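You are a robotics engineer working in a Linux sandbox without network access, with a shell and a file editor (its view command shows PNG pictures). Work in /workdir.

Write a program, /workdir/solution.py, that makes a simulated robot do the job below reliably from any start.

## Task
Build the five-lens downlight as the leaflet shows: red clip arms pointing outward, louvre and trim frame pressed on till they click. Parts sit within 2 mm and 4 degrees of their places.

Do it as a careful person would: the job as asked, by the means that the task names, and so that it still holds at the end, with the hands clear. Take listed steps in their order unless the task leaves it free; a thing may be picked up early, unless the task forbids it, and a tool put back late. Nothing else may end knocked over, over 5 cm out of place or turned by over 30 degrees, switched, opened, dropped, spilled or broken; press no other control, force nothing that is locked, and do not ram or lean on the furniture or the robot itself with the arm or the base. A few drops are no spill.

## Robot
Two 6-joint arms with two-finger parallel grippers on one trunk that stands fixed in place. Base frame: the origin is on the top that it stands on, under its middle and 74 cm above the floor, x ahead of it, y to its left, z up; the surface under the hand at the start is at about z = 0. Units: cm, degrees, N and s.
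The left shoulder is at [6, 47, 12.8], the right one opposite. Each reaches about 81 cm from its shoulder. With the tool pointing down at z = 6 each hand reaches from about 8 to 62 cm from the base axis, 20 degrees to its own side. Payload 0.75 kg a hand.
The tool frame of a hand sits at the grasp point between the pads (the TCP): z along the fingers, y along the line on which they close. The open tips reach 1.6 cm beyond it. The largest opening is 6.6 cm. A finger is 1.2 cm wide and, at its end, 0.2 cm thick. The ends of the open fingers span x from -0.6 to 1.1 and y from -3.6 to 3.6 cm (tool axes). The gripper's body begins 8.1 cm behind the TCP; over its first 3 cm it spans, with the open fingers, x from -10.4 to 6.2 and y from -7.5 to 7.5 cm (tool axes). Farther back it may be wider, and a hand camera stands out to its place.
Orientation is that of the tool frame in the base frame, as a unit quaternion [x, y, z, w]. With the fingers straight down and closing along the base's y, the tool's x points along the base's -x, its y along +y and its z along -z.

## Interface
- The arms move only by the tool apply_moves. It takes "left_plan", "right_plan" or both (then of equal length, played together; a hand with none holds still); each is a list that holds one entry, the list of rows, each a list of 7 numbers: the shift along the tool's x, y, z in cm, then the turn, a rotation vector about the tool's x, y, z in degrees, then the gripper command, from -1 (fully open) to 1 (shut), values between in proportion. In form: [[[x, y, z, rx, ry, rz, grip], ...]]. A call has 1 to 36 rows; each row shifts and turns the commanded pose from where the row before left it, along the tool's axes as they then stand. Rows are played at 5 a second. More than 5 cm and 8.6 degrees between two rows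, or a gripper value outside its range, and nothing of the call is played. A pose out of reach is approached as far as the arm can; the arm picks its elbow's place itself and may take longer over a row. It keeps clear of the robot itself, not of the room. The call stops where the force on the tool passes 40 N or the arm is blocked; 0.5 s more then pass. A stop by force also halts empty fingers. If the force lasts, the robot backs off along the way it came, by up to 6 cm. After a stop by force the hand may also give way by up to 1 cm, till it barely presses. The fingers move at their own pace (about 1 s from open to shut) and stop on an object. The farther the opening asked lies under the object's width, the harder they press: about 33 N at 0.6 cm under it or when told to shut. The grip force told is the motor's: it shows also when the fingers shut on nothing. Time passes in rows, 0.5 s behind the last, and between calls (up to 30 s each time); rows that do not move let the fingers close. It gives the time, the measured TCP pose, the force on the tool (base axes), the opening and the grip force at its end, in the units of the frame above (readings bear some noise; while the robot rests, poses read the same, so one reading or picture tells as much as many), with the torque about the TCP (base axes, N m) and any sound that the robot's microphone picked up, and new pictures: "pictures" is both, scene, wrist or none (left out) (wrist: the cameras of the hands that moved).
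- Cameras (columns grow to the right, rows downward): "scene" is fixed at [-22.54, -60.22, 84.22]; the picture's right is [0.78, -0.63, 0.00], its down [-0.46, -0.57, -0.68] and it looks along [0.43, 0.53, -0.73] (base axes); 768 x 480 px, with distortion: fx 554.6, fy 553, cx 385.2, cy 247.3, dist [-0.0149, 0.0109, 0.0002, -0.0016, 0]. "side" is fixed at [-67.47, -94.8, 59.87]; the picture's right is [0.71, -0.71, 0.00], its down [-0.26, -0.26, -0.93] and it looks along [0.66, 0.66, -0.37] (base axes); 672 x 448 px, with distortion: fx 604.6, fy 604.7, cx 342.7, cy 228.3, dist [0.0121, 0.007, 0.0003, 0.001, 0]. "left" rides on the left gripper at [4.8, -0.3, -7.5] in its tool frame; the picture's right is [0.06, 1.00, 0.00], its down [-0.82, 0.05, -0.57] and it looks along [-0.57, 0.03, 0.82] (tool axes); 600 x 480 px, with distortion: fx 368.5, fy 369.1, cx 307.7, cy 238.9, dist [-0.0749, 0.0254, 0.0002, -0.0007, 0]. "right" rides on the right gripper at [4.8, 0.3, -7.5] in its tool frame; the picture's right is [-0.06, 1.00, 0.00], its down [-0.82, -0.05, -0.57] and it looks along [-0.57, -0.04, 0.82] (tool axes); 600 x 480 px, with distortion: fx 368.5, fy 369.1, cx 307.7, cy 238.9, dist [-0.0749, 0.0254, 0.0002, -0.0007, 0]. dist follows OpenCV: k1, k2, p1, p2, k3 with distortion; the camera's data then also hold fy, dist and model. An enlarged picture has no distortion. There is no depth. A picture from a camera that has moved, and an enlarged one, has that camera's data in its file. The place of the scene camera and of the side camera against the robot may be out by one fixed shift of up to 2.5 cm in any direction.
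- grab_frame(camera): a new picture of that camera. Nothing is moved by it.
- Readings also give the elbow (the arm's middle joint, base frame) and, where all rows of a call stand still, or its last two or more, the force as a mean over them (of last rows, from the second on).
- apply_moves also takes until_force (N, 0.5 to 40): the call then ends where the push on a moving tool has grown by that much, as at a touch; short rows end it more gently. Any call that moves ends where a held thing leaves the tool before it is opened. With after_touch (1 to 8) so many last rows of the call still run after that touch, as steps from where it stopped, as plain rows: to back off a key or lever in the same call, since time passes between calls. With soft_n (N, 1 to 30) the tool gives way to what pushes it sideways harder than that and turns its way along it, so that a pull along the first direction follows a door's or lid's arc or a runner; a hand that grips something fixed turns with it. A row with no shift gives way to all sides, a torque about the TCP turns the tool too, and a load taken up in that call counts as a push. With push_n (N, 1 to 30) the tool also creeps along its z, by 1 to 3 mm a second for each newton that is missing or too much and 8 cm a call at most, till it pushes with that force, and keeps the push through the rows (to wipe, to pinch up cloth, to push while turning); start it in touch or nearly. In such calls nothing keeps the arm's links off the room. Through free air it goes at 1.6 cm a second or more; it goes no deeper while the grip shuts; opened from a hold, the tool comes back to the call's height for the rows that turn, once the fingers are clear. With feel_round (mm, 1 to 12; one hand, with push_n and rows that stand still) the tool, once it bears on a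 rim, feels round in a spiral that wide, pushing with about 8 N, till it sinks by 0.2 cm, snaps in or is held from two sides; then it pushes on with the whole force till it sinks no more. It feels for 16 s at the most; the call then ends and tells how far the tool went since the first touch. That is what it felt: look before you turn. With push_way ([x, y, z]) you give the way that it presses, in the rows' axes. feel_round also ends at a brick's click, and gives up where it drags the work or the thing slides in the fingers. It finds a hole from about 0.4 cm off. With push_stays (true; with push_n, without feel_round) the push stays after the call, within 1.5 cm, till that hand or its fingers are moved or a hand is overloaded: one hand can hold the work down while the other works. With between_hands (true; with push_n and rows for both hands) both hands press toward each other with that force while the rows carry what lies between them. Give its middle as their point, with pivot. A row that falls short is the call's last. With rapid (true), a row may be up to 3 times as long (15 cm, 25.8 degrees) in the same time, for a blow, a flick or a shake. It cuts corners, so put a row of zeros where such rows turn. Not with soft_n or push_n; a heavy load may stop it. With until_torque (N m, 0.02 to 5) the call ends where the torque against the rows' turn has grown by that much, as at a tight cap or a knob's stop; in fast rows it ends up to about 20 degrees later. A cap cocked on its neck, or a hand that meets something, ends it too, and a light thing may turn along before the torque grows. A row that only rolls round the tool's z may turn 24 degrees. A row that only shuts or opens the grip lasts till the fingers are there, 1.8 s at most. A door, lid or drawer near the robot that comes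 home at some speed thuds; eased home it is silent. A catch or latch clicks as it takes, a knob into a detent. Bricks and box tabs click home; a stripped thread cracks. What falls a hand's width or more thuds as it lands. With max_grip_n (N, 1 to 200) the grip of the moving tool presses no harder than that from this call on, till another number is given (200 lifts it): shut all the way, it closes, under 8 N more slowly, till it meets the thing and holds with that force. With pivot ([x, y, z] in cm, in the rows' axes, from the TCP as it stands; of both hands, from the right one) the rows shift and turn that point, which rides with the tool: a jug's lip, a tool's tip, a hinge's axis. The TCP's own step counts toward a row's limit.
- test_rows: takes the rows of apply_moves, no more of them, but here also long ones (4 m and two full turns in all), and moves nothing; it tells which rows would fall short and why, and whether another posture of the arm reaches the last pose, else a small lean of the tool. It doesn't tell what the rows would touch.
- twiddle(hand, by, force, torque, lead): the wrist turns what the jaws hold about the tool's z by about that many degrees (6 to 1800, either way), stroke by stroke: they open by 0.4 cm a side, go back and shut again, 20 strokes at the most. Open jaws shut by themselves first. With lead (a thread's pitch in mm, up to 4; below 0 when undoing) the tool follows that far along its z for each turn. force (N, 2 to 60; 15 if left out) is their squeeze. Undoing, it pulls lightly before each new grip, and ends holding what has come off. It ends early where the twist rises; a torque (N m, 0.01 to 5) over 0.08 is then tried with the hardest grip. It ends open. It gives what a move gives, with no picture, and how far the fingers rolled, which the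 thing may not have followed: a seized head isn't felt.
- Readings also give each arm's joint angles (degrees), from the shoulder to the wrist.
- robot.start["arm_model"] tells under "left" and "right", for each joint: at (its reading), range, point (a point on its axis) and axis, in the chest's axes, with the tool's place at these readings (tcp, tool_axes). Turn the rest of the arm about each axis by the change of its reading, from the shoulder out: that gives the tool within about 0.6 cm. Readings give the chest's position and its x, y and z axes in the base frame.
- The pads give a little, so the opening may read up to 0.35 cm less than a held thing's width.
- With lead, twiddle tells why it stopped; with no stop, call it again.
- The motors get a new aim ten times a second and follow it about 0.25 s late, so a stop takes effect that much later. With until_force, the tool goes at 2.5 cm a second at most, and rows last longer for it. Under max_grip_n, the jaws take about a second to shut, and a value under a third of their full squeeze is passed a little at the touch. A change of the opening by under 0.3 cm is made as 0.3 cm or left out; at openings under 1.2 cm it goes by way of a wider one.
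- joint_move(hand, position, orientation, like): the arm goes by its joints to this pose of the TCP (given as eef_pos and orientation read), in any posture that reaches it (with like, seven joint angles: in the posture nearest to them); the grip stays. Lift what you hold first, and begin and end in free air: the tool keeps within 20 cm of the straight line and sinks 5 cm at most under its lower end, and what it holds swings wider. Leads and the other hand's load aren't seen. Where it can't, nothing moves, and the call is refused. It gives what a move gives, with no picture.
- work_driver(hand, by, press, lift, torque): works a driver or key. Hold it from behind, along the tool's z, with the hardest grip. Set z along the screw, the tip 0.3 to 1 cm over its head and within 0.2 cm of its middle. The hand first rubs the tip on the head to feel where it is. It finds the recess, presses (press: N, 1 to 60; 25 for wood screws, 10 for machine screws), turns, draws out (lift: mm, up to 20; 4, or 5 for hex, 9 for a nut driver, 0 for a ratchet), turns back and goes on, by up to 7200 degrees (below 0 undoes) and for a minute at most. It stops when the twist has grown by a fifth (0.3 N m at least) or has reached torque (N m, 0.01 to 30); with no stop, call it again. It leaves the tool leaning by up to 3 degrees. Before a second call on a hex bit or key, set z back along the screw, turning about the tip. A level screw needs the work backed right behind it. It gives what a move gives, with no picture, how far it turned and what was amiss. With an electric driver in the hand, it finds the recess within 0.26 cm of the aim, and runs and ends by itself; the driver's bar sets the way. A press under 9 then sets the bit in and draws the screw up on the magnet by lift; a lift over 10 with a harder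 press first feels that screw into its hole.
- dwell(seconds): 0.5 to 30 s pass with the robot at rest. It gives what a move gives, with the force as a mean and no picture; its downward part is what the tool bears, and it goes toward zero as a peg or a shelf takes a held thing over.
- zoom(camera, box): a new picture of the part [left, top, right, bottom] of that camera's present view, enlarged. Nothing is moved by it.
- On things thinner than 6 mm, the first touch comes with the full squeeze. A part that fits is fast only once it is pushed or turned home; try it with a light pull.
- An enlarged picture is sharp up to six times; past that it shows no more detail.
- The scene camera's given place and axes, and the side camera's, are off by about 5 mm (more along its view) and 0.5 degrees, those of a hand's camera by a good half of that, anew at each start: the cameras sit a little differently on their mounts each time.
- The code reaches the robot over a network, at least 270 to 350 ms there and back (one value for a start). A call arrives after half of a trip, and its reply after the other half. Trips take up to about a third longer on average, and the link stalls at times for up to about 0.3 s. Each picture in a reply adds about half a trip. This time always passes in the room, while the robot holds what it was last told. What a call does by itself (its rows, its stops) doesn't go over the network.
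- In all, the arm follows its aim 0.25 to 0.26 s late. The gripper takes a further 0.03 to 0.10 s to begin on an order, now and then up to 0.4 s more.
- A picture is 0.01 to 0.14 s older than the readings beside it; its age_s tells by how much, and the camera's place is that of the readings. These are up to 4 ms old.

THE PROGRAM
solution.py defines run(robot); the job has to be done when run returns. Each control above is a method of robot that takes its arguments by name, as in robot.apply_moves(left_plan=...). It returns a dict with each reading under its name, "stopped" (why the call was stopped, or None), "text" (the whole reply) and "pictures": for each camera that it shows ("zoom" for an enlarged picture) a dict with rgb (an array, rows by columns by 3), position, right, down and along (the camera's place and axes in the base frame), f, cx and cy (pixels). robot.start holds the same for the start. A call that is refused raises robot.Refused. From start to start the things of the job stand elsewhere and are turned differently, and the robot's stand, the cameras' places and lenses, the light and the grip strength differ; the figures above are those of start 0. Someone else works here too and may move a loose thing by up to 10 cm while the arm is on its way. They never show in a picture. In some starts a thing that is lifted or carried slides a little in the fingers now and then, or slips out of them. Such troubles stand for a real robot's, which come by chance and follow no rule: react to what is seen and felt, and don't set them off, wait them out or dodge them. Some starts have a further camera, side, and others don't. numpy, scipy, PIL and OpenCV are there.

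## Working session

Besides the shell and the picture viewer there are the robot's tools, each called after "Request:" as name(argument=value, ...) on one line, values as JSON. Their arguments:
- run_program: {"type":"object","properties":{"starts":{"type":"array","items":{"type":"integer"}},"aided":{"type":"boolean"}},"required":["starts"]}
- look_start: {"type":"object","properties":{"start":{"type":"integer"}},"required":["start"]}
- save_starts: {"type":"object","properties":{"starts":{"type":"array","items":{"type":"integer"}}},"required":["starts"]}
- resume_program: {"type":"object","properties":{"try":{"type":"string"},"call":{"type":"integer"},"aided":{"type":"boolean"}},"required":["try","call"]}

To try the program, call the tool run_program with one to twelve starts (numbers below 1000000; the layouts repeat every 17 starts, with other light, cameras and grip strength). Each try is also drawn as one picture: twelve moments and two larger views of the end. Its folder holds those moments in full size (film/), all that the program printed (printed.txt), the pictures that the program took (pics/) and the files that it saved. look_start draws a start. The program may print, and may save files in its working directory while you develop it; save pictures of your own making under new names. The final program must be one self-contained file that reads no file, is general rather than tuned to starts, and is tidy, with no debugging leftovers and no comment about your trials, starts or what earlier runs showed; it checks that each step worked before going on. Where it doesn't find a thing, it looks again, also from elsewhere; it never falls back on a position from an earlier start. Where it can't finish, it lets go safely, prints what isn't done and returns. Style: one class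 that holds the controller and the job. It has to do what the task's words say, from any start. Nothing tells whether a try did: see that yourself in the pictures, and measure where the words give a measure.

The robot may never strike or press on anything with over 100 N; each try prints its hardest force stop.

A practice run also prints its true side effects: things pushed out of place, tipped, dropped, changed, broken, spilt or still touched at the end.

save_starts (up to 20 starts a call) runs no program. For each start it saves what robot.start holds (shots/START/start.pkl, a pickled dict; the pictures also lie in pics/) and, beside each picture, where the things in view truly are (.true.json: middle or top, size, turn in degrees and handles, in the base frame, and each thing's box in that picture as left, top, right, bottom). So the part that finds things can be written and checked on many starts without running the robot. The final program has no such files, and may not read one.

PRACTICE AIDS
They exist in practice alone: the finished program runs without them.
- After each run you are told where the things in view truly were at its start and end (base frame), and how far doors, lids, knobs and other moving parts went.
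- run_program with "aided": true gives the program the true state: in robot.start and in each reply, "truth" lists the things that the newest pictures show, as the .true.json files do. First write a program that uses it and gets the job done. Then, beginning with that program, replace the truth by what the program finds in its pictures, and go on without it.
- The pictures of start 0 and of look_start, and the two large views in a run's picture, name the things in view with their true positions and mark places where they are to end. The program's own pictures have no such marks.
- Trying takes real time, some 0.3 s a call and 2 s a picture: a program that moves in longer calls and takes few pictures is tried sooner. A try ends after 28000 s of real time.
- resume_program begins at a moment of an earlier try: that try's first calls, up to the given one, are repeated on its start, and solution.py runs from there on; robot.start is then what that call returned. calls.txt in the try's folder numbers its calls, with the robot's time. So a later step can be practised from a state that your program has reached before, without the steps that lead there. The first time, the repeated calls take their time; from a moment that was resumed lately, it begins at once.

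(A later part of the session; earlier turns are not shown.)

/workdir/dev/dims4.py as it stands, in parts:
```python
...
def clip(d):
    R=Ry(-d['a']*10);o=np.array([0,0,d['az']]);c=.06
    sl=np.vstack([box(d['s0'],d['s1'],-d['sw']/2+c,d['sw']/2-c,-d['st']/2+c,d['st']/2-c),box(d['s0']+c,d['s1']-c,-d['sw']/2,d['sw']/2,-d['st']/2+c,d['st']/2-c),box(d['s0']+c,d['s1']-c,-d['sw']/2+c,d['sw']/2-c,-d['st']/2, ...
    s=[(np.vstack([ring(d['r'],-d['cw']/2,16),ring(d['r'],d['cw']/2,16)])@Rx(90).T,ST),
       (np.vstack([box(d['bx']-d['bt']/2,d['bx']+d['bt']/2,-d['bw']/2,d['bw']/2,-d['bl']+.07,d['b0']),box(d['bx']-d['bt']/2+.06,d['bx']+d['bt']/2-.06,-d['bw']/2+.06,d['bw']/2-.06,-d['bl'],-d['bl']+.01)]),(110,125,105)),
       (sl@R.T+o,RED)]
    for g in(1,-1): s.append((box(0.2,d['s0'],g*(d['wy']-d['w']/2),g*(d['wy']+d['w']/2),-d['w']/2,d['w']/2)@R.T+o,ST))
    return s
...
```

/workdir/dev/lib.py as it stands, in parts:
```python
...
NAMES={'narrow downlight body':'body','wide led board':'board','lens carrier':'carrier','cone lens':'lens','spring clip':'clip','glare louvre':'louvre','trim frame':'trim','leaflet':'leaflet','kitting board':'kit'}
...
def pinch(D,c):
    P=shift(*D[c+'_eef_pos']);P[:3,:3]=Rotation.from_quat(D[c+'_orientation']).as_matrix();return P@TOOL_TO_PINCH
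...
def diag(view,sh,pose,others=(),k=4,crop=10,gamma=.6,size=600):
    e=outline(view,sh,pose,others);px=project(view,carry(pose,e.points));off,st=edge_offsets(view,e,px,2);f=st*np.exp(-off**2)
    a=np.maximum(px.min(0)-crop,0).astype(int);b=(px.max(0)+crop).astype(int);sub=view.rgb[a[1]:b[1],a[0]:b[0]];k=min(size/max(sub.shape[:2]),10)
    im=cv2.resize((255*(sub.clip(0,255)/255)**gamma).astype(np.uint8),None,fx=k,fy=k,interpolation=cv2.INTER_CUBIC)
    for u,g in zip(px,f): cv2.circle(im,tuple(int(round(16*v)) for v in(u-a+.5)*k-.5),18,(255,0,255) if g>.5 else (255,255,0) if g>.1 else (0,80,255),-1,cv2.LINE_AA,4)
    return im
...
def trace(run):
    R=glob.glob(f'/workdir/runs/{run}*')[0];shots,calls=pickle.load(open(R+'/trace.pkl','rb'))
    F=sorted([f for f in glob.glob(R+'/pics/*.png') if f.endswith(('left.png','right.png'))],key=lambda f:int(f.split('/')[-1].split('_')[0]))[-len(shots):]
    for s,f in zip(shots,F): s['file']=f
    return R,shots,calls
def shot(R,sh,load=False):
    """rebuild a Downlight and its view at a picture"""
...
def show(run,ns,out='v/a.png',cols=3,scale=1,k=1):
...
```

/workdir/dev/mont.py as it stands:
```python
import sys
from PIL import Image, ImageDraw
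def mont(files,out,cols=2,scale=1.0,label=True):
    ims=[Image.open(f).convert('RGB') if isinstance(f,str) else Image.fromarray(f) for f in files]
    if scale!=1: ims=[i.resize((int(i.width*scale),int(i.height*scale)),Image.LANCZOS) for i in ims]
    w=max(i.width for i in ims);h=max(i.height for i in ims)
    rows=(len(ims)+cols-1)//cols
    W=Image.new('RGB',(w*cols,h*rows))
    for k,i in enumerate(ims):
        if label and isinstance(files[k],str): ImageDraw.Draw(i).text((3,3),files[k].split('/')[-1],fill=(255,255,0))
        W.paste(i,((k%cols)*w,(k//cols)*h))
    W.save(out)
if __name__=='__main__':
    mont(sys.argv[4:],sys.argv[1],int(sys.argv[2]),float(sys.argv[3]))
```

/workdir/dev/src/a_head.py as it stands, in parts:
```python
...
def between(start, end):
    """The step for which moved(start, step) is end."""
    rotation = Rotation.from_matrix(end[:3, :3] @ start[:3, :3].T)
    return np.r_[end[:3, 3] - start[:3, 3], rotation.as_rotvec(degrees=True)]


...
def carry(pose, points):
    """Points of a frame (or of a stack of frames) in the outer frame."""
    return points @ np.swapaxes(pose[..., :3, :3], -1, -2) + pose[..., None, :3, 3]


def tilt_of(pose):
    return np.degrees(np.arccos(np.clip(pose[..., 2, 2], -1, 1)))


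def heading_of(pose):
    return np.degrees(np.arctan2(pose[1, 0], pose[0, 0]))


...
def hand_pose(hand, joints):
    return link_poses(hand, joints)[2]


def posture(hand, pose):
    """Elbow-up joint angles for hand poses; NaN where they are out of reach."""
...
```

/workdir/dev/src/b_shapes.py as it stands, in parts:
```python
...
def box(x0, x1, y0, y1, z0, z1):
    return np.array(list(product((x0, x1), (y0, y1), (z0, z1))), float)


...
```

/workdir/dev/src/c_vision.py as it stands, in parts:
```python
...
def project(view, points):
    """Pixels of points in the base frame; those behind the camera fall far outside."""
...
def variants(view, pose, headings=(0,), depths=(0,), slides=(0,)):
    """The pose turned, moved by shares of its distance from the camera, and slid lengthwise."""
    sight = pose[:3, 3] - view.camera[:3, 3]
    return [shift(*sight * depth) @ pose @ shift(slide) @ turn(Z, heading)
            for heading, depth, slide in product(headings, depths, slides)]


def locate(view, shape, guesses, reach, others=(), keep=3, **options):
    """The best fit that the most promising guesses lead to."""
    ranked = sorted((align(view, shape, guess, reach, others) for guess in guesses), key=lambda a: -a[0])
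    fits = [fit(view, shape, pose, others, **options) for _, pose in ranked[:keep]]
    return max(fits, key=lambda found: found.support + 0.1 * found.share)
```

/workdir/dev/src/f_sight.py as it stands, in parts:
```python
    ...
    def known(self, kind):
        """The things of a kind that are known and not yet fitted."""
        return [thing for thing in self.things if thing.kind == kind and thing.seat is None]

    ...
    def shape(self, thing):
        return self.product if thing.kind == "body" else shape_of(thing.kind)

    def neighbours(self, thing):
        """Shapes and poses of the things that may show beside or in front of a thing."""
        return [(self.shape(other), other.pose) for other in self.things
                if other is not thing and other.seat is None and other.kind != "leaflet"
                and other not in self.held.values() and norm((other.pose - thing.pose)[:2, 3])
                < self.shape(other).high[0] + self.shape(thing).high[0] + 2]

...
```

View /workdir/runs/019_start11/film.png

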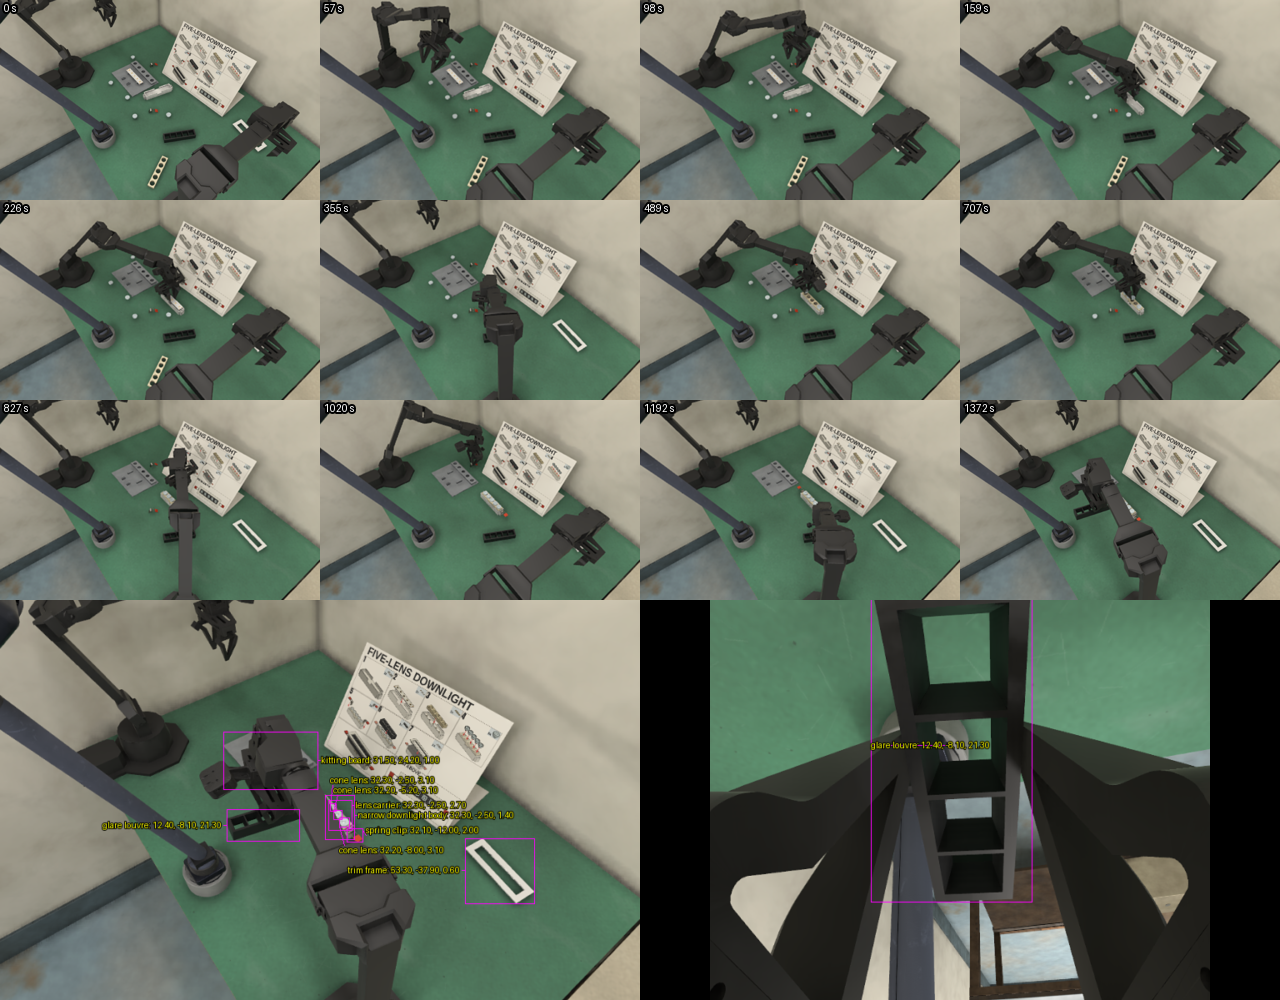

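```bash
cd /workdir && cat > /tmp/a.py <<'E'
exec(open('/workdir/dev/lib.py').read())
R,S,C=trace('019')
for sh in S:
    b=[t for t in sh['things'] if t['kind']=='body'];T=[t for t in sh['truth'] or [] if 'body' in t['name']]
    print(sh['n'],sh['hand'],sh['pose'][:3,3], (b[0]['pose'][:3,3],round(heading_of(b[0]['pose']),1)) if b else None, (T[0]['centre'],T[0].get('turn')) if T else None)
print(S[5]['truth'][0])
E
python3 /tmp/a.py | cut -c1-200 | awk 'NR<32 || NR%6==0 || NR>110'
```

```text
1 left [30.3  43.91 24.25] None ([35.2, 7.4, 1.4], None)
4 right [ 32.15 -47.02  21.95] None ([35.2, 7.4, 1.4], None)
7 right [ 30.02 -32.35  31.44] None ([35.2, 7.4, 1.4], None)
10 right [ 14.06 -30.36  31.41] None ([35.2, 7.4, 1.4], None)
13 right [ 15.  -15.3  29.8] (array([38.14,  5.39,  0.13]), np.float64(165.3)) ([35.2, 7.4, 1.4], None)
16 right [ 29.84 -15.97  30.03] (array([37.09,  5.25,  0.15]), np.float64(163.7)) ([35.2, 7.4, 1.4], None)
21 left [29.99 32.44 31.56] (array([36.99,  6.49,  0.14]), np.float64(164.8)) ([35.2, 7.4, 1.4], None)
24 left [18.13 25.87 31.57] (array([36.99,  6.49,  0.14]), np.float64(164.8)) ([35.2, 7.4, 1.4], None)
27 left [12.13  7.98 31.28] (array([36.99,  6.49,  0.14]), np.float64(164.8)) ([35.2, 7.4, 1.4], None)
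30 left [20.23  6.28 29.97] (array([34.88,  7.6 ,  0.9 ]), np.float64(168.4)) ([35.2, 7.4, 1.4], None)
33 left [37.77  7.33 10.1 ] (array([35.17,  7.69,  0.3 ]), np.float64(168.4)) ([35.2, 7.4, 1.4], None)
36 left [32.3   7.76 23.29] None ([35.2, 7.4, 1.4], None)
39 left [38.    6.92  9.73] (array([35.31,  7.61,  0.17]), np.float64(168.4)) ([35.2, 7.4, 1.4], None)
42 left [32.67  7.63 22.27] None ([35.2, 7.4, 1.4], None)
45 left [37.85  6.69  9.58] (array([35.37,  7.54,  0.1 ]), np.float64(168.3)) ([35.2, 7.4, 1.4], None)
48 left [32.59  7.54 22.78] None ([35.2, 7.4, 1.4], None)
51 left [38.05  6.67  9.87] (array([35.44,  7.52,  0.09]), np.float64(168.4)) ([35.2, 7.4, 1.4], None)
55 left [37.84  6.89  3.63] (array([35.44,  7.42,  0.03]), np.float64(168.4)) ([35.2, 7.4, 1.4], None)
57 left [37.9   6.92  1.11] (array([35.44,  7.38, -0.05]), np.float64(168.2)) ([35.2, 7.4, 1.4], None)
65 left [37.95  6.77  5.34] (array([35.42,  7.34, -0.06]), np.float64(168.3)) ([35.3, 7.3, 6.1], None)
68 left [37.36 -0.16  6.99] (array([35.42,  7.34, -0.06]), np.float64(168.3)) ([37.1, -2.5, 7.7], None)
83 left [36.16 -2.28 12.79] (array([36.86, -2.7 , -0.08]), np.float64(-89.8)) ([36.7, -2.6, 1.4], None)
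86 left [32.08 22.84  9.53] (array([36.9 , -2.55, -0.07]), np.float64(-89.7)) ([36.7, -2.6, 1.4], None)
91 left [31.9  23.66  4.27] (array([36.83, -2.5 ,  0.21]), np.float64(89.4)) ([36.7, -2.6, 1.4], None)
93 left [31.82 24.14  1.63] (array([36.83, -2.5 ,  0.21]), np.float64(89.4)) ([36.7, -2.6, 1.4], None)
104 left [31.86 23.96  6.34] (array([36.83, -2.5 ,  0.21]), np.float64(89.4)) ([36.7, -2.6, 1.4], None)
107 left [41.31 -1.84  7.62] (array([36.83, -2.5 ,  0.21]), np.float64(89.4)) ([36.7, -2.6, 1.4], None)
109 left [40.73 -2.44  3.98] (array([36.86, -2.66, -0.17]), np.float64(90.9)) ([36.7, -2.6, 1.4], None)
112 left [32.97 -2.52  4.13] (array([36.85, -2.62, -0.11]), np.float64(90.1)) ([36.7, -2.6, 1.4], None)
134 left [36.19 -2.14 12.66] (array([36.88, -2.65, -0.08]), np.float64(90.1)) ([36.6, -2.5, 1.4], None)
139 right [35.78 -2.84 12.91] (array([36.85, -2.49, -0.09]), np.float64(90.3)) ([36.6, -2.5, 1.4], None)
162 right [33.09 -2.86  8.3 ] (array([37.16, -2.97,  0.13]), np.float64(86.4)) ([36.6, -2.5, 1.4], None)
198 right [31.52 -7.74  1.38] (array([37.46, -2.97,  0.18]), np.float64(87.9)) ([36.6, -2.5, 1.4], None)
243 left [36.73 -2.41 12.87] (array([37.41, -2.99,  0.2 ]), np.float64(88.1)) ([36.6, -2.5, 1.4], None)
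270 left [33.19  2.85  6.54] (array([36.74, -2.5 ,  0.1 ]), np.float64(90.4)) ([36.6, -2.5, 1.4], None)
320 left [20.37 13.8   5.68] (array([36.64, -2.36,  0.1 ]), np.float64(-89.2)) ([36.6, -2.5, 1.4], None)
336 left [33.09  0.6   5.87] (array([36.77, -2.57, -0.28]), np.float64(-90.0)) ([36.6, -2.5, 1.4], None)
370 left [36.06 -2.23 12.54] (array([36.88, -2.47, -0.05]), np.float64(-90.3)) ([36.6, -2.5, 1.4], None)
396 left [40.73 -2.62  6.3 ] (array([36.96, -2.55, -0.08]), np.float64(-89.7)) ([36.6, -2.5, 1.4], None)
459 right [35.91 -2.74 12.81] (array([36.98, -2.53, -0.09]), np.float64(-89.6)) ([36.6, -2.5, 1.4], None)
484 right [33.59 -4.95  8.35] (array([37.7 , -2.68, -0.11]), np.float64(-91.9)) ([36.6, -2.5, 1.4], None)
519 right [26.37 -0.58  1.48] (array([37.43, -2.8 , -0.12]), np.float64(-91.9)) ([36.6, -2.5, 1.4], None)
571 left [45.   27.07  9.49] (array([37.32, -2.77, -0.12]), np.float64(-93.1)) ([36.5, -2.6, 1.4], None)
596 left [28.35  0.18  7.34] (array([37.32, -2.77, -0.12]), np.float64(-93.1)) ([36.5, -2.6, 1.4], None)
615 left [28.66  1.36  3.59] (array([36.78, -2.52, -0.13]), np.float64(-90.9)) ([36.5, -2.6, 1.4], None)
617 left [28.13  0.17  1.25] (array([36.78, -2.52, -0.13]), np.float64(-90.9)) ([36.5, -2.6, 1.4], None)
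628 left [28.1   0.01  5.75] (array([36.78, -2.52, -0.13]), np.float64(-90.9)) ([36.5, -2.6, 1.4], None)
631 left [34.05  6.13  8.2 ] (array([36.78, -2.52, -0.13]), np.float64(-90.9)) ([36.5, -2.6, 1.4], None)
633 left [33.88  5.77  5.04] (array([36.8 , -2.59, -0.09]), np.float64(-91.2)) ([36.5, -2.6, 1.4], None)
635 left [40.32  5.34  4.92] (array([36.81, -2.63, -0.13]), np.float64(-91.2)) ([36.5, -2.6, 1.4], None)
666 left [35.72 -2.37 13.54] (array([36.81, -2.62, -0.16]), np.float64(-91.1)) ([36.5, -2.5, 1.4], None)
671 right [35.51 -2.48 13.07] (array([36.76, -2.42, -0.14]), np.float64(-90.5)) ([36.5, -2.5, 1.4], None)
674 right [ 28.7  -20.07   9.79] (array([37.25, -2.83, -0.14]), np.float64(-92.8)) ([36.5, -2.5, 1.4], None)
677 right [ 28.08 -19.64   3.86] (array([37.25, -2.83, -0.14]), np.float64(-92.8)) ([36.5, -2.5, 1.4], None)
685 right [ 28.12 -19.56   1.55] (array([37.25, -2.83, -0.14]), np.float64(-92.8)) ([36.5, -2.5, 1.4], None)
696 right [ 28.25 -19.47   6.25] (array([37.25, -2.83, -0.14]), np.float64(-92.8)) ([36.5, -2.5, 1.4], None)
699 right [33.3  -2.9   9.94] (array([37.25, -2.83, -0.14]), np.float64(-92.8)) ([36.5, -2.5, 1.4], None)
701 right [32.75 -2.54  6.91] (array([37.15, -2.82,  0.1 ]), np.float64(-93.0)) ([36.5, -2.5, 1.4], None)
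705 right [36.23 -2.91 12.72] (array([37.15, -2.82,  0.1 ]), np.float64(-93.0)) ([36.5, -2.5, 1.4], None)
708 right [33.23 -2.64  8.99] (array([37.26, -2.77, -0.09]), np.float64(-92.8)) ([36.5, -2.5, 1.4], None)
710 right [33.08 -2.65  7.02] (array([37.23, -2.87, -0.17]), np.float64(-92.7)) ([36.5, -2.5, 1.4], None)
714 right [42.18 -2.73  6.32] (array([37.12, -2.96, -0.05]), np.float64(-93.3)) ([36.5, -2.5, 1.4], None)
719 right [33.6  -2.36 10.4 ] (array([37.07, -2.84, -0.18]), np.float64(-92.8)) ([32.3, -2.5, 1.4], None)
722 right [36.12 -3.01 11.97] (array([37.07, -2.84, -0.18]), np.float64(-92.8)) ([32.3, -2.5, 1.4], None)
723 right [36.1 -3.  12. ] (array([37.07, -2.84, -0.18]), np.float64(-92.8)) ([32.3, -2.5, 1.4], None)
726 right [30.28 -4.54 21.37] None ([32.3, -2.5, 1.4], None)
732 right [40.09 -4.25 20.91] None ([32.3, -2.5, 1.4], None)
735 right [22.82  9.2  17.76] None ([32.3, -2.5, 1.4], None)
738 right [20.4   0.56 21.11] None ([32.3, -2.5, 1.4], None)
741 right [13.3  -2.83 17.88] None ([32.3, -2.5, 1.4], None)
744 right [ 46.68 -45.08  23.1 ] None ([32.3, -2.5, 1.4], None)
747 right [ 44.68 -28.28  23.83] None ([32.3, -2.5, 1.4], None)
750 right [43.18 -5.61 23.34] None ([32.3, -2.5, 1.4], None)
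753 right [ 25.35 -46.47  23.95] None ([32.3, -2.5, 1.4], None)
756 right [ 25.78 -29.64  23.6 ] None ([32.3, -2.5, 1.4], None)
759 right [28.51 -7.37 23.36] None ([32.3, -2.5, 1.4], None)
762 right [  9.11 -38.36  22.86] None ([32.3, -2.5, 1.4], None)
765 right [ 13.01 -24.29  22.47] None ([32.3, -2.5, 1.4], None)
768 right [13.53 -8.27 20.7 ] None ([32.3, -2.5, 1.4], None)
{'name': 'narrow downlight body', 'centre': [35.2, 7.4, 1.4], 'size': [16.2, 3.4, 2.8], 'yaw': 168.0, 'tilt': 0, 'foot_top_z': [0.0, 2.8]}
```

```bash
cd /workdir && cat > /tmp/a.py <<'E'
exec(open('/workdir/dev/lib.py').read())
R,S,C=trace('019')
for n,k,o,aim in C:
    if 706<=n<=720 and k=='apply_moves':
        P=pinch(o,'right');print(n,P[:3,3],round(tilt_of(P),1),o['right_wrist_force'],o['right_finger_gap'],o['stopped'],hand_pose('right',aim['right'])[:3,3],[t['centre'] for t in o.get('truth',[]) if 'body' in t['name']])
show('019',[33,328,701,710,714,719])
E
python3 /tmp/a.py
```

```text
707 [32.64 -3.22  9.16] 3.3 [5.6, 9.9, 0.3] 3.32 None [35.94 -2.75 13.35] [[36.5, -2.5, 1.4]]
708 [32.63 -3.22  9.18] 3.3 [7.8, 10.0, -0.5] 3.32 None [32.84 -2.52 10.22] [[36.5, -2.5, 1.4]]
709 [32.47 -3.19  7.24] 4.0 [1.6, 2.7, 2.9] 3.32 None [32.84 -2.52 10.22] [[36.5, -2.5, 1.4]]
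710 [32.47 -3.21  7.22] 4.1 [0.9, 2.1, 2.0] 3.32 None [33.01 -2.79  6.9 ] [[36.5, -2.5, 1.4]]
711 [42.   -2.83  7.26] 4.5 [-0.7, 1.0, 1.1] 3.32 None [33.01 -2.79  6.9 ] [[36.5, -2.5, 1.4]]
712 [41.43 -3.51  5.27] 8.1 [1.8, 1.8, 2.5] 3.32 None [42.52 -2.84  6.69] [[36.5, -2.5, 1.4]]
713 [41.57 -3.16  6.63] 6.8 [-4.8, -6.5, -0.5] 3.32 None [41.56 -3.09  4.83] [[36.5, -2.5, 1.4]]
714 [41.57 -3.14  6.62] 6.8 [-5.5, -6.3, 0.2] 3.32 None [41.9  -2.69  6.61] [[36.5, -2.5, 1.4]]
715 [35.82 -5.06  4.74] 6.8 [0.4, 1.3, -4.2] 3.32 None [41.9  -2.69  6.61] [[32.3, -2.5, 1.4]]
716 [35.58 -4.69 11.73] 4.9 [-1.0, -0.9, -5.1] 3.32 None [36.14 -3.76  6.4 ] [[32.3, -2.5, 1.4]]
718 [33.   -2.92 10.67] 4.5 [0.2, -0.4, 2.3] 3.32 None [36.03 -3.91 13.19] [[32.3, -2.5, 1.4]]
719 [32.99 -2.92 10.61] 4.6 [-0.8, -3.4, 1.1] 3.32 None [33.14 -2.33 10.32] [[32.3, -2.5, 1.4]]
```

```bash
cd /workdir && cat > /tmp/a.py <<'E'
exec(open('/workdir/dev/lib.py').read())
R,S,C=trace('019')
sh=[s for s in S if s['n']==710][0]
o=[c for c in C if c[0]==710][0][2]
off=posture('right',sh['pose'])-posture('right',pinch(o,'right'));print(off)
for (n,k,o,_),(_,_,_,aim) in zip(C,C[1:]):
    if 697<=n<=720 and k=='apply_moves':
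        q=posture('right',pinch(o,'right'))+off;print(n,'aim',aim['right'],'lag',aim['right']-q,hand_pose('right',q)[:3,3],np.array(o['right_joint angles']))
E
python3 /tmp/a.py
```

```text
[ 0.    0.45 -0.44 -0.6  -1.72 -1.33]
698 aim [ 58.37  34.56 -30.22   0.48  86.26 151.06] lag [ 0.17 -0.67  0.63  0.9  -0.92  0.22] [33.3  -2.92  9.93] [ 58.2  34.9   0.   59.5   0.2  88.9 152.2]
699 aim [ 58.37  34.56 -30.22   0.48  86.26 151.06] lag [ 0.15 -0.71  0.72  0.9  -0.97  0.21] [33.3  -2.9   9.94] [ 58.2  34.9   0.   59.4   0.2  88.9 152.2]
700 aim [ 57.49  36.39 -26.91   2.43  82.6  150.32] lag [-0.77 -0.21  0.82  1.17 -0.47 -0.78] [32.76 -2.49  7.07] [ 58.2  36.3   0.   62.6   2.   84.8 152.4]
701 aim [ 57.49  36.39 -26.91   2.43  82.6  150.32] lag [-0.69 -0.31  0.67  1.   -0.42 -0.75] [32.75 -2.54  6.91] [ 58.2  36.3   0.   62.8   2.   84.6 152.4]
702 aim [ 57.49  34.23 -31.38   2.42  87.89 151.01] lag [-0.59 -1.97  0.21  0.98 -0.59 -0.2 ] [32.68 -2.81  9.46] [ 58.1  35.8   0.   58.7   2.1  90.1 152.4]
704 aim [ 58.41  34.99 -36.65  -7.02  87.83  61.44] lag [ 0.07 -1.18  0.84  0.76 -0.77 -0.3 ] [36.24 -2.92 12.72] [58.4 35.8  0.  52.8 -7.2 90.3 63. ]
705 aim [ 58.41  34.99 -36.65  -7.02  87.83  61.44] lag [ 0.07 -1.09  0.69  0.71 -0.61 -0.31] [36.23 -2.91 12.72] [58.4 35.8  0.  52.8 -7.2 90.3 63. ]
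707 aim [ 58.71  34.1  -29.44  -0.03  85.49 151.41] lag [-0.05 -1.85  0.84  1.19 -0.38 -0.04] [33.24 -2.64  8.97] [ 58.7  35.6   0.   60.   -0.5  87.6 152.7]
708 aim [ 58.71  34.1  -29.44  -0.03  85.49 151.41] lag [-0.06 -1.84  0.84  1.19 -0.41 -0.05] [33.23 -2.64  8.99] [ 58.7  35.6   0.   60.   -0.5  87.6 152.7]
709 aim [ 57.18  35.76 -25.88   2.9   81.41 149.45] lag [-0.44 -0.49  1.16  1.   -0.82 -0.73] [33.08 -2.63  7.04] [ 57.6  36.    0.   63.2   2.5  84.  151.5]
710 aim [ 57.18  35.76 -25.88   2.9   81.41 149.45] lag [-0.47 -0.59  1.3   1.08 -0.99 -0.77] [33.08 -2.65  7.02] [ 57.6  36.    0.   63.2   2.5  84.  151.5]
711 aim [ 49.23  56.44 -63.88   2.58 100.24 142.57] lag [-0.49 -1.81  4.19  0.8  -1.74 -0.54] [42.63 -2.41  7.  ] [ 49.7  58.1   0.   22.    2.5 103.9 144.4]
712 aim [ 49.85  58.06 -63.32   2.45 101.38 143.2 ] lag [ 0.14 -2.61  5.4   0.63 -2.75 -0.07] [42.05 -3.1   4.96] [ 49.7  60.2   0.   21.8   2.4 105.8 144.5]
713 aim [ 49.87  57.17 -65.13   2.4  101.8  143.31] lag [-0.06 -5.12  9.58  0.8  -5.34 -0.27] [42.18 -2.75  6.33] [ 49.9  61.8   0.   15.8   2.2 108.7 144.9]
714 aim [ 49.87  57.17 -65.13   2.4  101.8  143.31] lag [-0.07 -5.45 10.23  0.8  -5.66 -0.3 ] [42.18 -2.73  6.32] [ 50.   62.    0.   15.6   2.2 108.9 144.9]
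715 aim [ 54.04  38.83 -30.38   2.12  83.58 146.52] lag [ 0.35 -2.3   0.39  1.09 -0.92 -0.26] [36.46 -4.56  4.49] [ 53.7  40.8   0.   59.6   1.7  86.1 148. ]
716 aim [ 54.04  35.96 -38.32   2.12  92.98 146.89] lag [-0.06 -1.99  0.29  0.98 -0.52 -0.36] [36.22 -4.17 11.5 ] [ 54.1  37.7   0.   51.6   1.8  95.3 148.5]
718 aim [ 57.89  37.52 -35.55   1.52  90.85 150.62] lag [ 0.18 -0.29  0.78  0.64 -0.2   0.01] [33.61 -2.36 10.45] [ 57.7  37.5   0.   53.9   1.5  92.9 152. ]
719 aim [ 57.89  37.52 -35.55   1.52  90.85 150.62] lag [ 0.14 -0.41  0.89  0.72 -0.33 -0.19] [33.6  -2.36 10.4 ] [ 57.7  37.5   0.   53.9   1.5  92.9 152. ]
```

View /workdir/v/a.png

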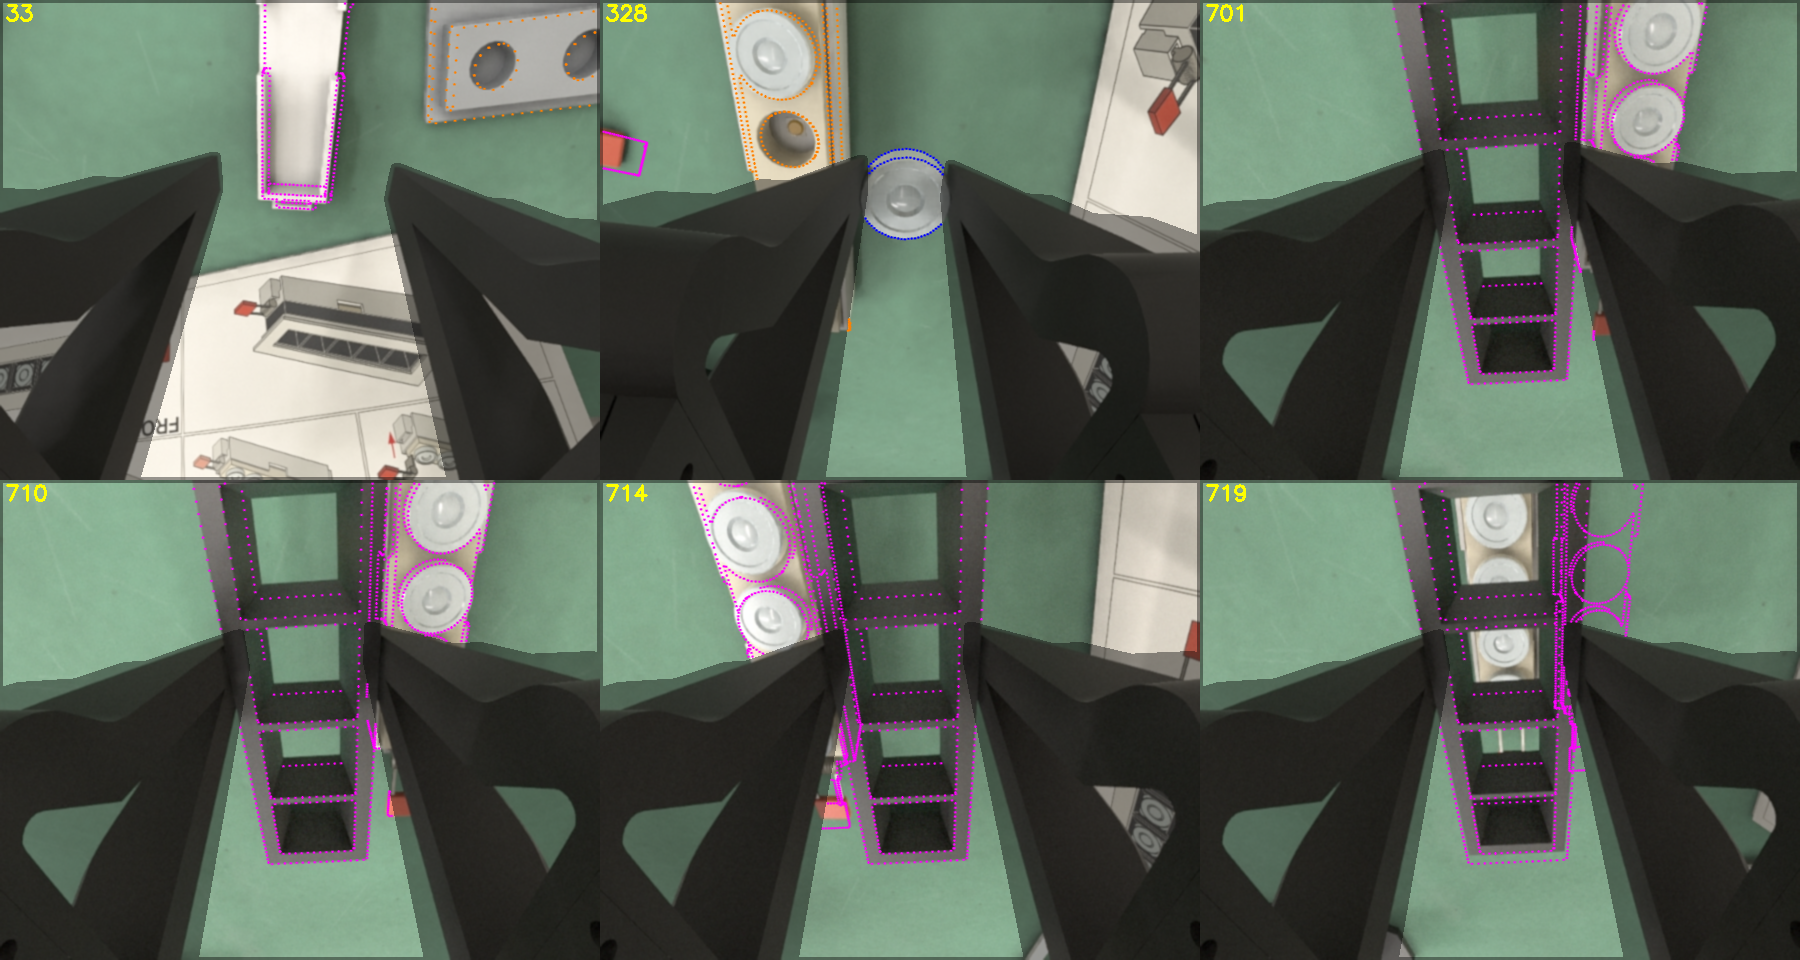

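```bash
cd /workdir && cat > /tmp/a.py <<'E'
exec(open('/workdir/dev/lib.py').read())
R,S,C=trace('019')
for n in (134,188,511,566,666):
    sh=[s for s in S if s['n']==n][0]
    print(n)
    for t in sh['truth']:
        if t['name'] in NAMES and (n==666 or abs(t['centre'][0]-36.5)<1): print('  ',t)
ims=[]
for n in (33,328,338,701,714,666):
    sh=[s for s in S if s['n']==n][0];d,v,p=shot(R,sh);b=d.known('body')[0]
    f=locate(v,d.shape(b),variants(v,b.pose,(-2,0,2),(-.03,0,.03)),15,d.neighbours(b),keep=2,spread=(1,2));print(n,f.support,f.share,between(b.pose,f.pose))
    ims.append(diag(v,d.shape(b),f.pose))
mont(ims,'v/a.png',3,1)
print([c for c in C if c[0]==660][0][2]['text'])
E
python3 /tmp/a.py | cut -c1-260
```

```text
134
   {'name': 'narrow downlight body', 'centre': [36.6, -2.5, 1.4], 'size': [16.2, 3.4, 2.8], 'yaw': -90.0, 'tilt': 0, 'foot_top_z': [0.0, 2.8]}
   {'name': 'wide led board', 'centre': [36.6, -2.5, 2.0], 'size': [13.6, 2.6, 0.3], 'yaw': 90.0, 'tilt': 0, 'foot_top_z': [1.8, 2.1]}
188
   {'name': 'narrow downlight body', 'centre': [36.6, -2.5, 1.4], 'size': [16.2, 3.4, 2.8], 'yaw': -90.0, 'tilt': 0, 'foot_top_z': [0.0, 2.8]}
   {'name': 'wide led board', 'centre': [36.6, -2.5, 2.0], 'size': [13.6, 2.6, 0.3], 'yaw': 90.0, 'tilt': 0, 'foot_top_z': [1.8, 2.1]}
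   {'name': 'lens carrier', 'centre': [36.6, -2.5, 2.7], 'size': [13.7, 2.7, 1.3], 'yaw': 90.0, 'tilt': 0, 'foot_top_z': [2.0, 3.3]}
511
   {'name': 'narrow downlight body', 'centre': [36.6, -2.5, 1.4], 'size': [16.2, 3.4, 2.8], 'yaw': -90.0, 'tilt': 0, 'foot_top_z': [0.0, 2.8]}
   {'name': 'wide led board', 'centre': [36.6, -2.5, 2.0], 'size': [13.6, 2.6, 0.3], 'yaw': 90.0, 'tilt': 0, 'foot_top_z': [1.8, 2.1]}
   {'name': 'lens carrier', 'centre': [36.7, -2.5, 2.7], 'size': [13.7, 2.7, 1.3], 'yaw': 90.0, 'tilt': 0, 'foot_top_z': [2.0, 3.3]}
   {'name': 'cone lens', 'centre': [36.6, 0.2, 3.1], 'size': [2.4, 2.4, 1.6], 'yaw': -153.0, 'tilt': 0, 'foot_top_z': [2.3, 3.9]}
   {'name': 'cone lens', 'centre': [36.6, 2.9, 3.1], 'size': [2.4, 2.4, 1.6], 'yaw': 176.0, 'tilt': 0, 'foot_top_z': [2.3, 3.9]}
   {'name': 'cone lens', 'centre': [36.6, -5.2, 3.1], 'size': [2.4, 2.4, 1.6], 'yaw': -126.0, 'tilt': 0, 'foot_top_z': [2.3, 3.9]}
   {'name': 'cone lens', 'centre': [36.6, -2.5, 3.1], 'size': [2.4, 2.4, 1.6], 'yaw': -136.0, 'tilt': 0, 'foot_top_z': [2.3, 3.9]}
   {'name': 'cone lens', 'centre': [36.7, -8.0, 3.1], 'size': [2.4, 2.4, 1.6], 'yaw': -73.0, 'tilt': 0, 'foot_top_z': [2.3, 3.9]}
566
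   {'name': 'narrow downlight body', 'centre': [36.5, -2.6, 1.4], 'size': [16.2, 3.4, 2.8], 'yaw': -91.0, 'tilt': 0, 'foot_top_z': [0.0, 2.8]}
   {'name': 'wide led board', 'centre': [36.4, -2.5, 2.0], 'size': [13.6, 2.6, 0.3], 'yaw': 89.0, 'tilt': 0, 'foot_top_z': [1.8, 2.1]}
   {'name': 'lens carrier', 'centre': [36.5, -2.6, 2.7], 'size': [13.7, 2.7, 1.3], 'yaw': 89.0, 'tilt': 0, 'foot_top_z': [2.0, 3.3]}
   {'name': 'cone lens', 'centre': [36.5, 0.2, 3.1], 'size': [2.4, 2.4, 1.6], 'yaw': -154.0, 'tilt': 0, 'foot_top_z': [2.3, 3.9]}
   {'name': 'cone lens', 'centre': [36.6, 2.8, 3.1], 'size': [2.4, 2.4, 1.6], 'yaw': 175.0, 'tilt': 0, 'foot_top_z': [2.3, 3.9]}
   {'name': 'cone lens', 'centre': [36.4, -5.3, 3.1], 'size': [2.4, 2.4, 1.6], 'yaw': -127.0, 'tilt': 0, 'foot_top_z': [2.3, 3.9]}
   {'name': 'cone lens', 'centre': [36.5, -2.5, 3.1], 'size': [2.4, 2.4, 1.6], 'yaw': -137.0, 'tilt': 0, 'foot_top_z': [2.3, 3.9]}
   {'name': 'cone lens', 'centre': [36.4, -7.9, 3.1], 'size': [2.4, 2.4, 1.6], 'yaw': -74.0, 'tilt': 0, 'foot_top_z': [2.3, 3.9]}
   {'name': 'spring clip', 'centre': [36.3, -12.0, 2.0], 'size': [4.0, 1.7, 2.7], 'yaw': -91.0, 'tilt': 3, 'foot_top_z': [0.6, 3.5]}
666
   {'name': 'narrow downlight body', 'centre': [36.5, -2.5, 1.4], 'size': [16.2, 3.4, 2.8], 'yaw': -91.0, 'tilt': 0, 'foot_top_z': [0.0, 2.8]}
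   {'name': 'wide led board', 'centre': [36.4, -2.5, 2.0], 'size': [13.6, 2.6, 0.3], 'yaw': 90.0, 'tilt': 0, 'foot_top_z': [1.8, 2.1]}
   {'name': 'lens carrier', 'centre': [36.5, -2.5, 2.7], 'size': [13.7, 2.7, 1.3], 'yaw': 89.0, 'tilt': 0, 'foot_top_z': [2.0, 3.3]}
   {'name': 'cone lens', 'centre': [36.6, 0.2, 3.1], 'size': [2.4, 2.4, 1.6], 'yaw': -154.0, 'tilt': 0, 'foot_top_z': [2.3, 3.9]}
   {'name': 'cone lens', 'centre': [36.6, 2.9, 3.1], 'size': [2.4, 2.4, 1.6], 'yaw': 175.0, 'tilt': 0, 'foot_top_z': [2.3, 3.9]}
   {'name': 'cone lens', 'centre': [36.5, -5.2, 3.1], 'size': [2.4, 2.4, 1.6], 'yaw': -127.0, 'tilt': 0, 'foot_top_z': [2.3, 3.9]}
   {'name': 'cone lens', 'centre': [36.5, -2.5, 3.1], 'size': [2.4, 2.4, 1.6], 'yaw': -137.0, 'tilt': 0, 'foot_top_z': [2.3, 3.9]}
   {'name': 'cone lens', 'centre': [36.5, -7.9, 3.1], 'size': [2.4, 2.4, 1.6], 'yaw': -74.0, 'tilt': 0, 'foot_top_z': [2.3, 3.9]}
   {'name': 'spring clip', 'centre': [36.4, -12.0, 2.0], 'size': [4.0, 1.7, 2.7], 'yaw': -91.0, 'tilt': 3, 'foot_top_z': [0.6, 3.5]}
   {'name': 'spring clip', 'centre': [36.6, 6.9, 2.0], 'size': [4.0, 1.7, 2.7], 'yaw': 89.0, 'tilt': 3, 'foot_top_z': [0.6, 3.5]}
   {'name': 'glare louvre', 'centre': [27.3, -19.5, 1.3], 'size': [14.4, 3.4, 2.6], 'yaw': 154.0, 'tilt': 0, 'foot_top_z': [0.0, 2.6]}
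   {'name': 'trim frame', 'centre': [53.3, -37.9, 0.6], 'size': [16.3, 5.4, 1.2], 'yaw': 84.0, 'tilt': 0, 'foot_top_z': [0.0, 1.2]}
   {'name': 'leaflet', 'centre': [58.0, -1.4, 13.3], 'size': [42.0, 19.3, 26.5], 'yaw': -83.0, 'tilt': 0, 'foot_top_z': [0.0, 26.5]}
   {'name': 'kitting board', 'centre': [31.5, 24.2, 1.0], 'size': [22.0, 17.0, 1.9], 'yaw': -90.0, 'tilt': 0, 'foot_top_z': [0.0, 1.9]}
33 0.8125480522187327 0.5327102803738317 [ 0.06 -0.25 -0.03  0.11  0.14  0.07]
328 0.49830287780844146 0.27486737400530503 [ 0.02  0.16  0.25  0.95 -1.44 -0.72]
338 0.47978024138427533 0.2730263157894737 [-0.    0.16  0.24  1.48 -0.4  -0.96]
701 0.4996589415308952 0.19397559075564788 [-0.02 -0.14 -0.2  -1.08  1.34 -0.46]
714 0.5513147186908937 0.19711042311661506 [-0.1   0.24 -0.26  1.06 -1.69  1.02]
666 0.5362244944476657 1.0 [-0.05  0.2   0.03 -0.24  0.05  0.52]
time_s: 1146.1
left_eef_pos: [36.75, 5.58, 3.82]
left_orientation: [0.715, 0.698, 0.008, -0.035]
left_wrist_force: [1.3, -1.6, 2.8]
left_torque: [0.02, -0.06, -0.02]
left_finger_gap: 1.48
left_grasp_force: 31.8
left_joint angles: [53.6, 40.7, 0.0, 64.6, -0.5, 78.9, -37.7]
left_elbow: [20.32, 27.6, 31.7]
right_eef_pos: [31.37, -46.63, 23.84]
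right_orientation: [0.011, 1.0, 0.006, -0.013]
right_wrist_force: [0.1, 0.4, -0.1]
right_torque: [0.02, -0.01, 0.01]
right_finger_gap: 6.6
right_grasp_force: 0.1
right_joint angles: [0.3, -18.9, 0.0, 107.6, 0.7, 92.8, 1.7]
right_elbow: [1.89, -47.0, 43.09]
left joints allow a turn about the tool's z of: [130.0, -210.0]
chest position: [0.01, 0.01, 12.78]
chest axes: [[1.0, 0.0, 0.0001], [0.0, 1.0, 0.0], [-0.0001, 0.0, 1.0]]
stops so far: 1, the hardest at 41 N
stopped in row 2 (left hand): the force on the tool passed its limit at 41 N (the readings are from after the stop); the commanded pose is now the measured one
```

View /workdir/v/a.png

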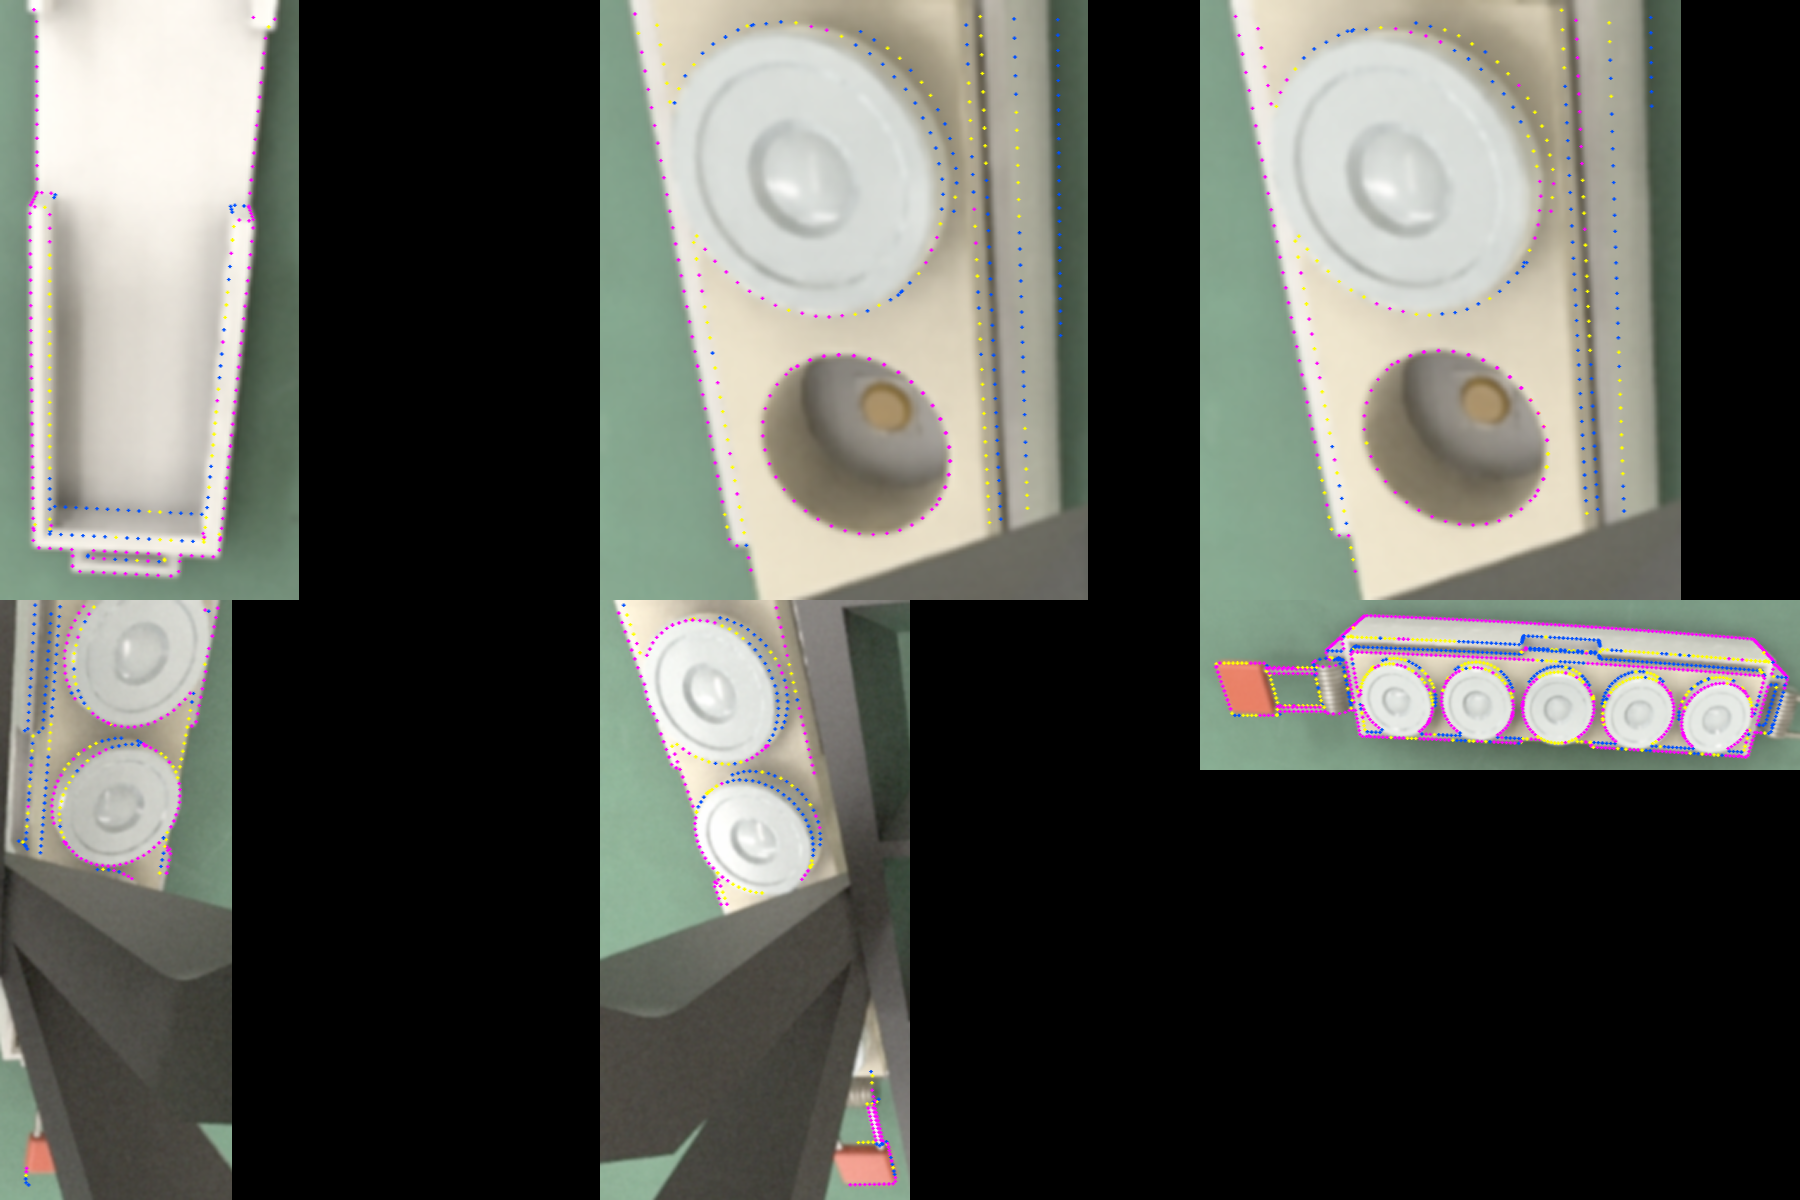

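```bash
cd /workdir && cat > /tmp/a.py <<'E'
exec(open('/workdir/dev/lib.py').read())
R,S,C=trace('019')
ims=[]
for n in (134,188,238,666):
    sh=[s for s in S if s['n']==n][0];d,v,p=shot(R,sh);b=d.known('body')[0]
    px=project(v,carry(b.pose,box(-12,12,-2,2,0,4)));a=px.min(0).astype(int).clip(0);c=px.max(0).astype(int)
    ims.append(cv2.resize(p['rgb'][a[1]:c[1],a[0]:c[0]],None,fx=3.4,fy=3.4,interpolation=cv2.INTER_CUBIC))
mont(ims,'v/a.png',1,1)
E
python3 /tmp/a.py | cut -c1-260
```

```text
(no output)
```

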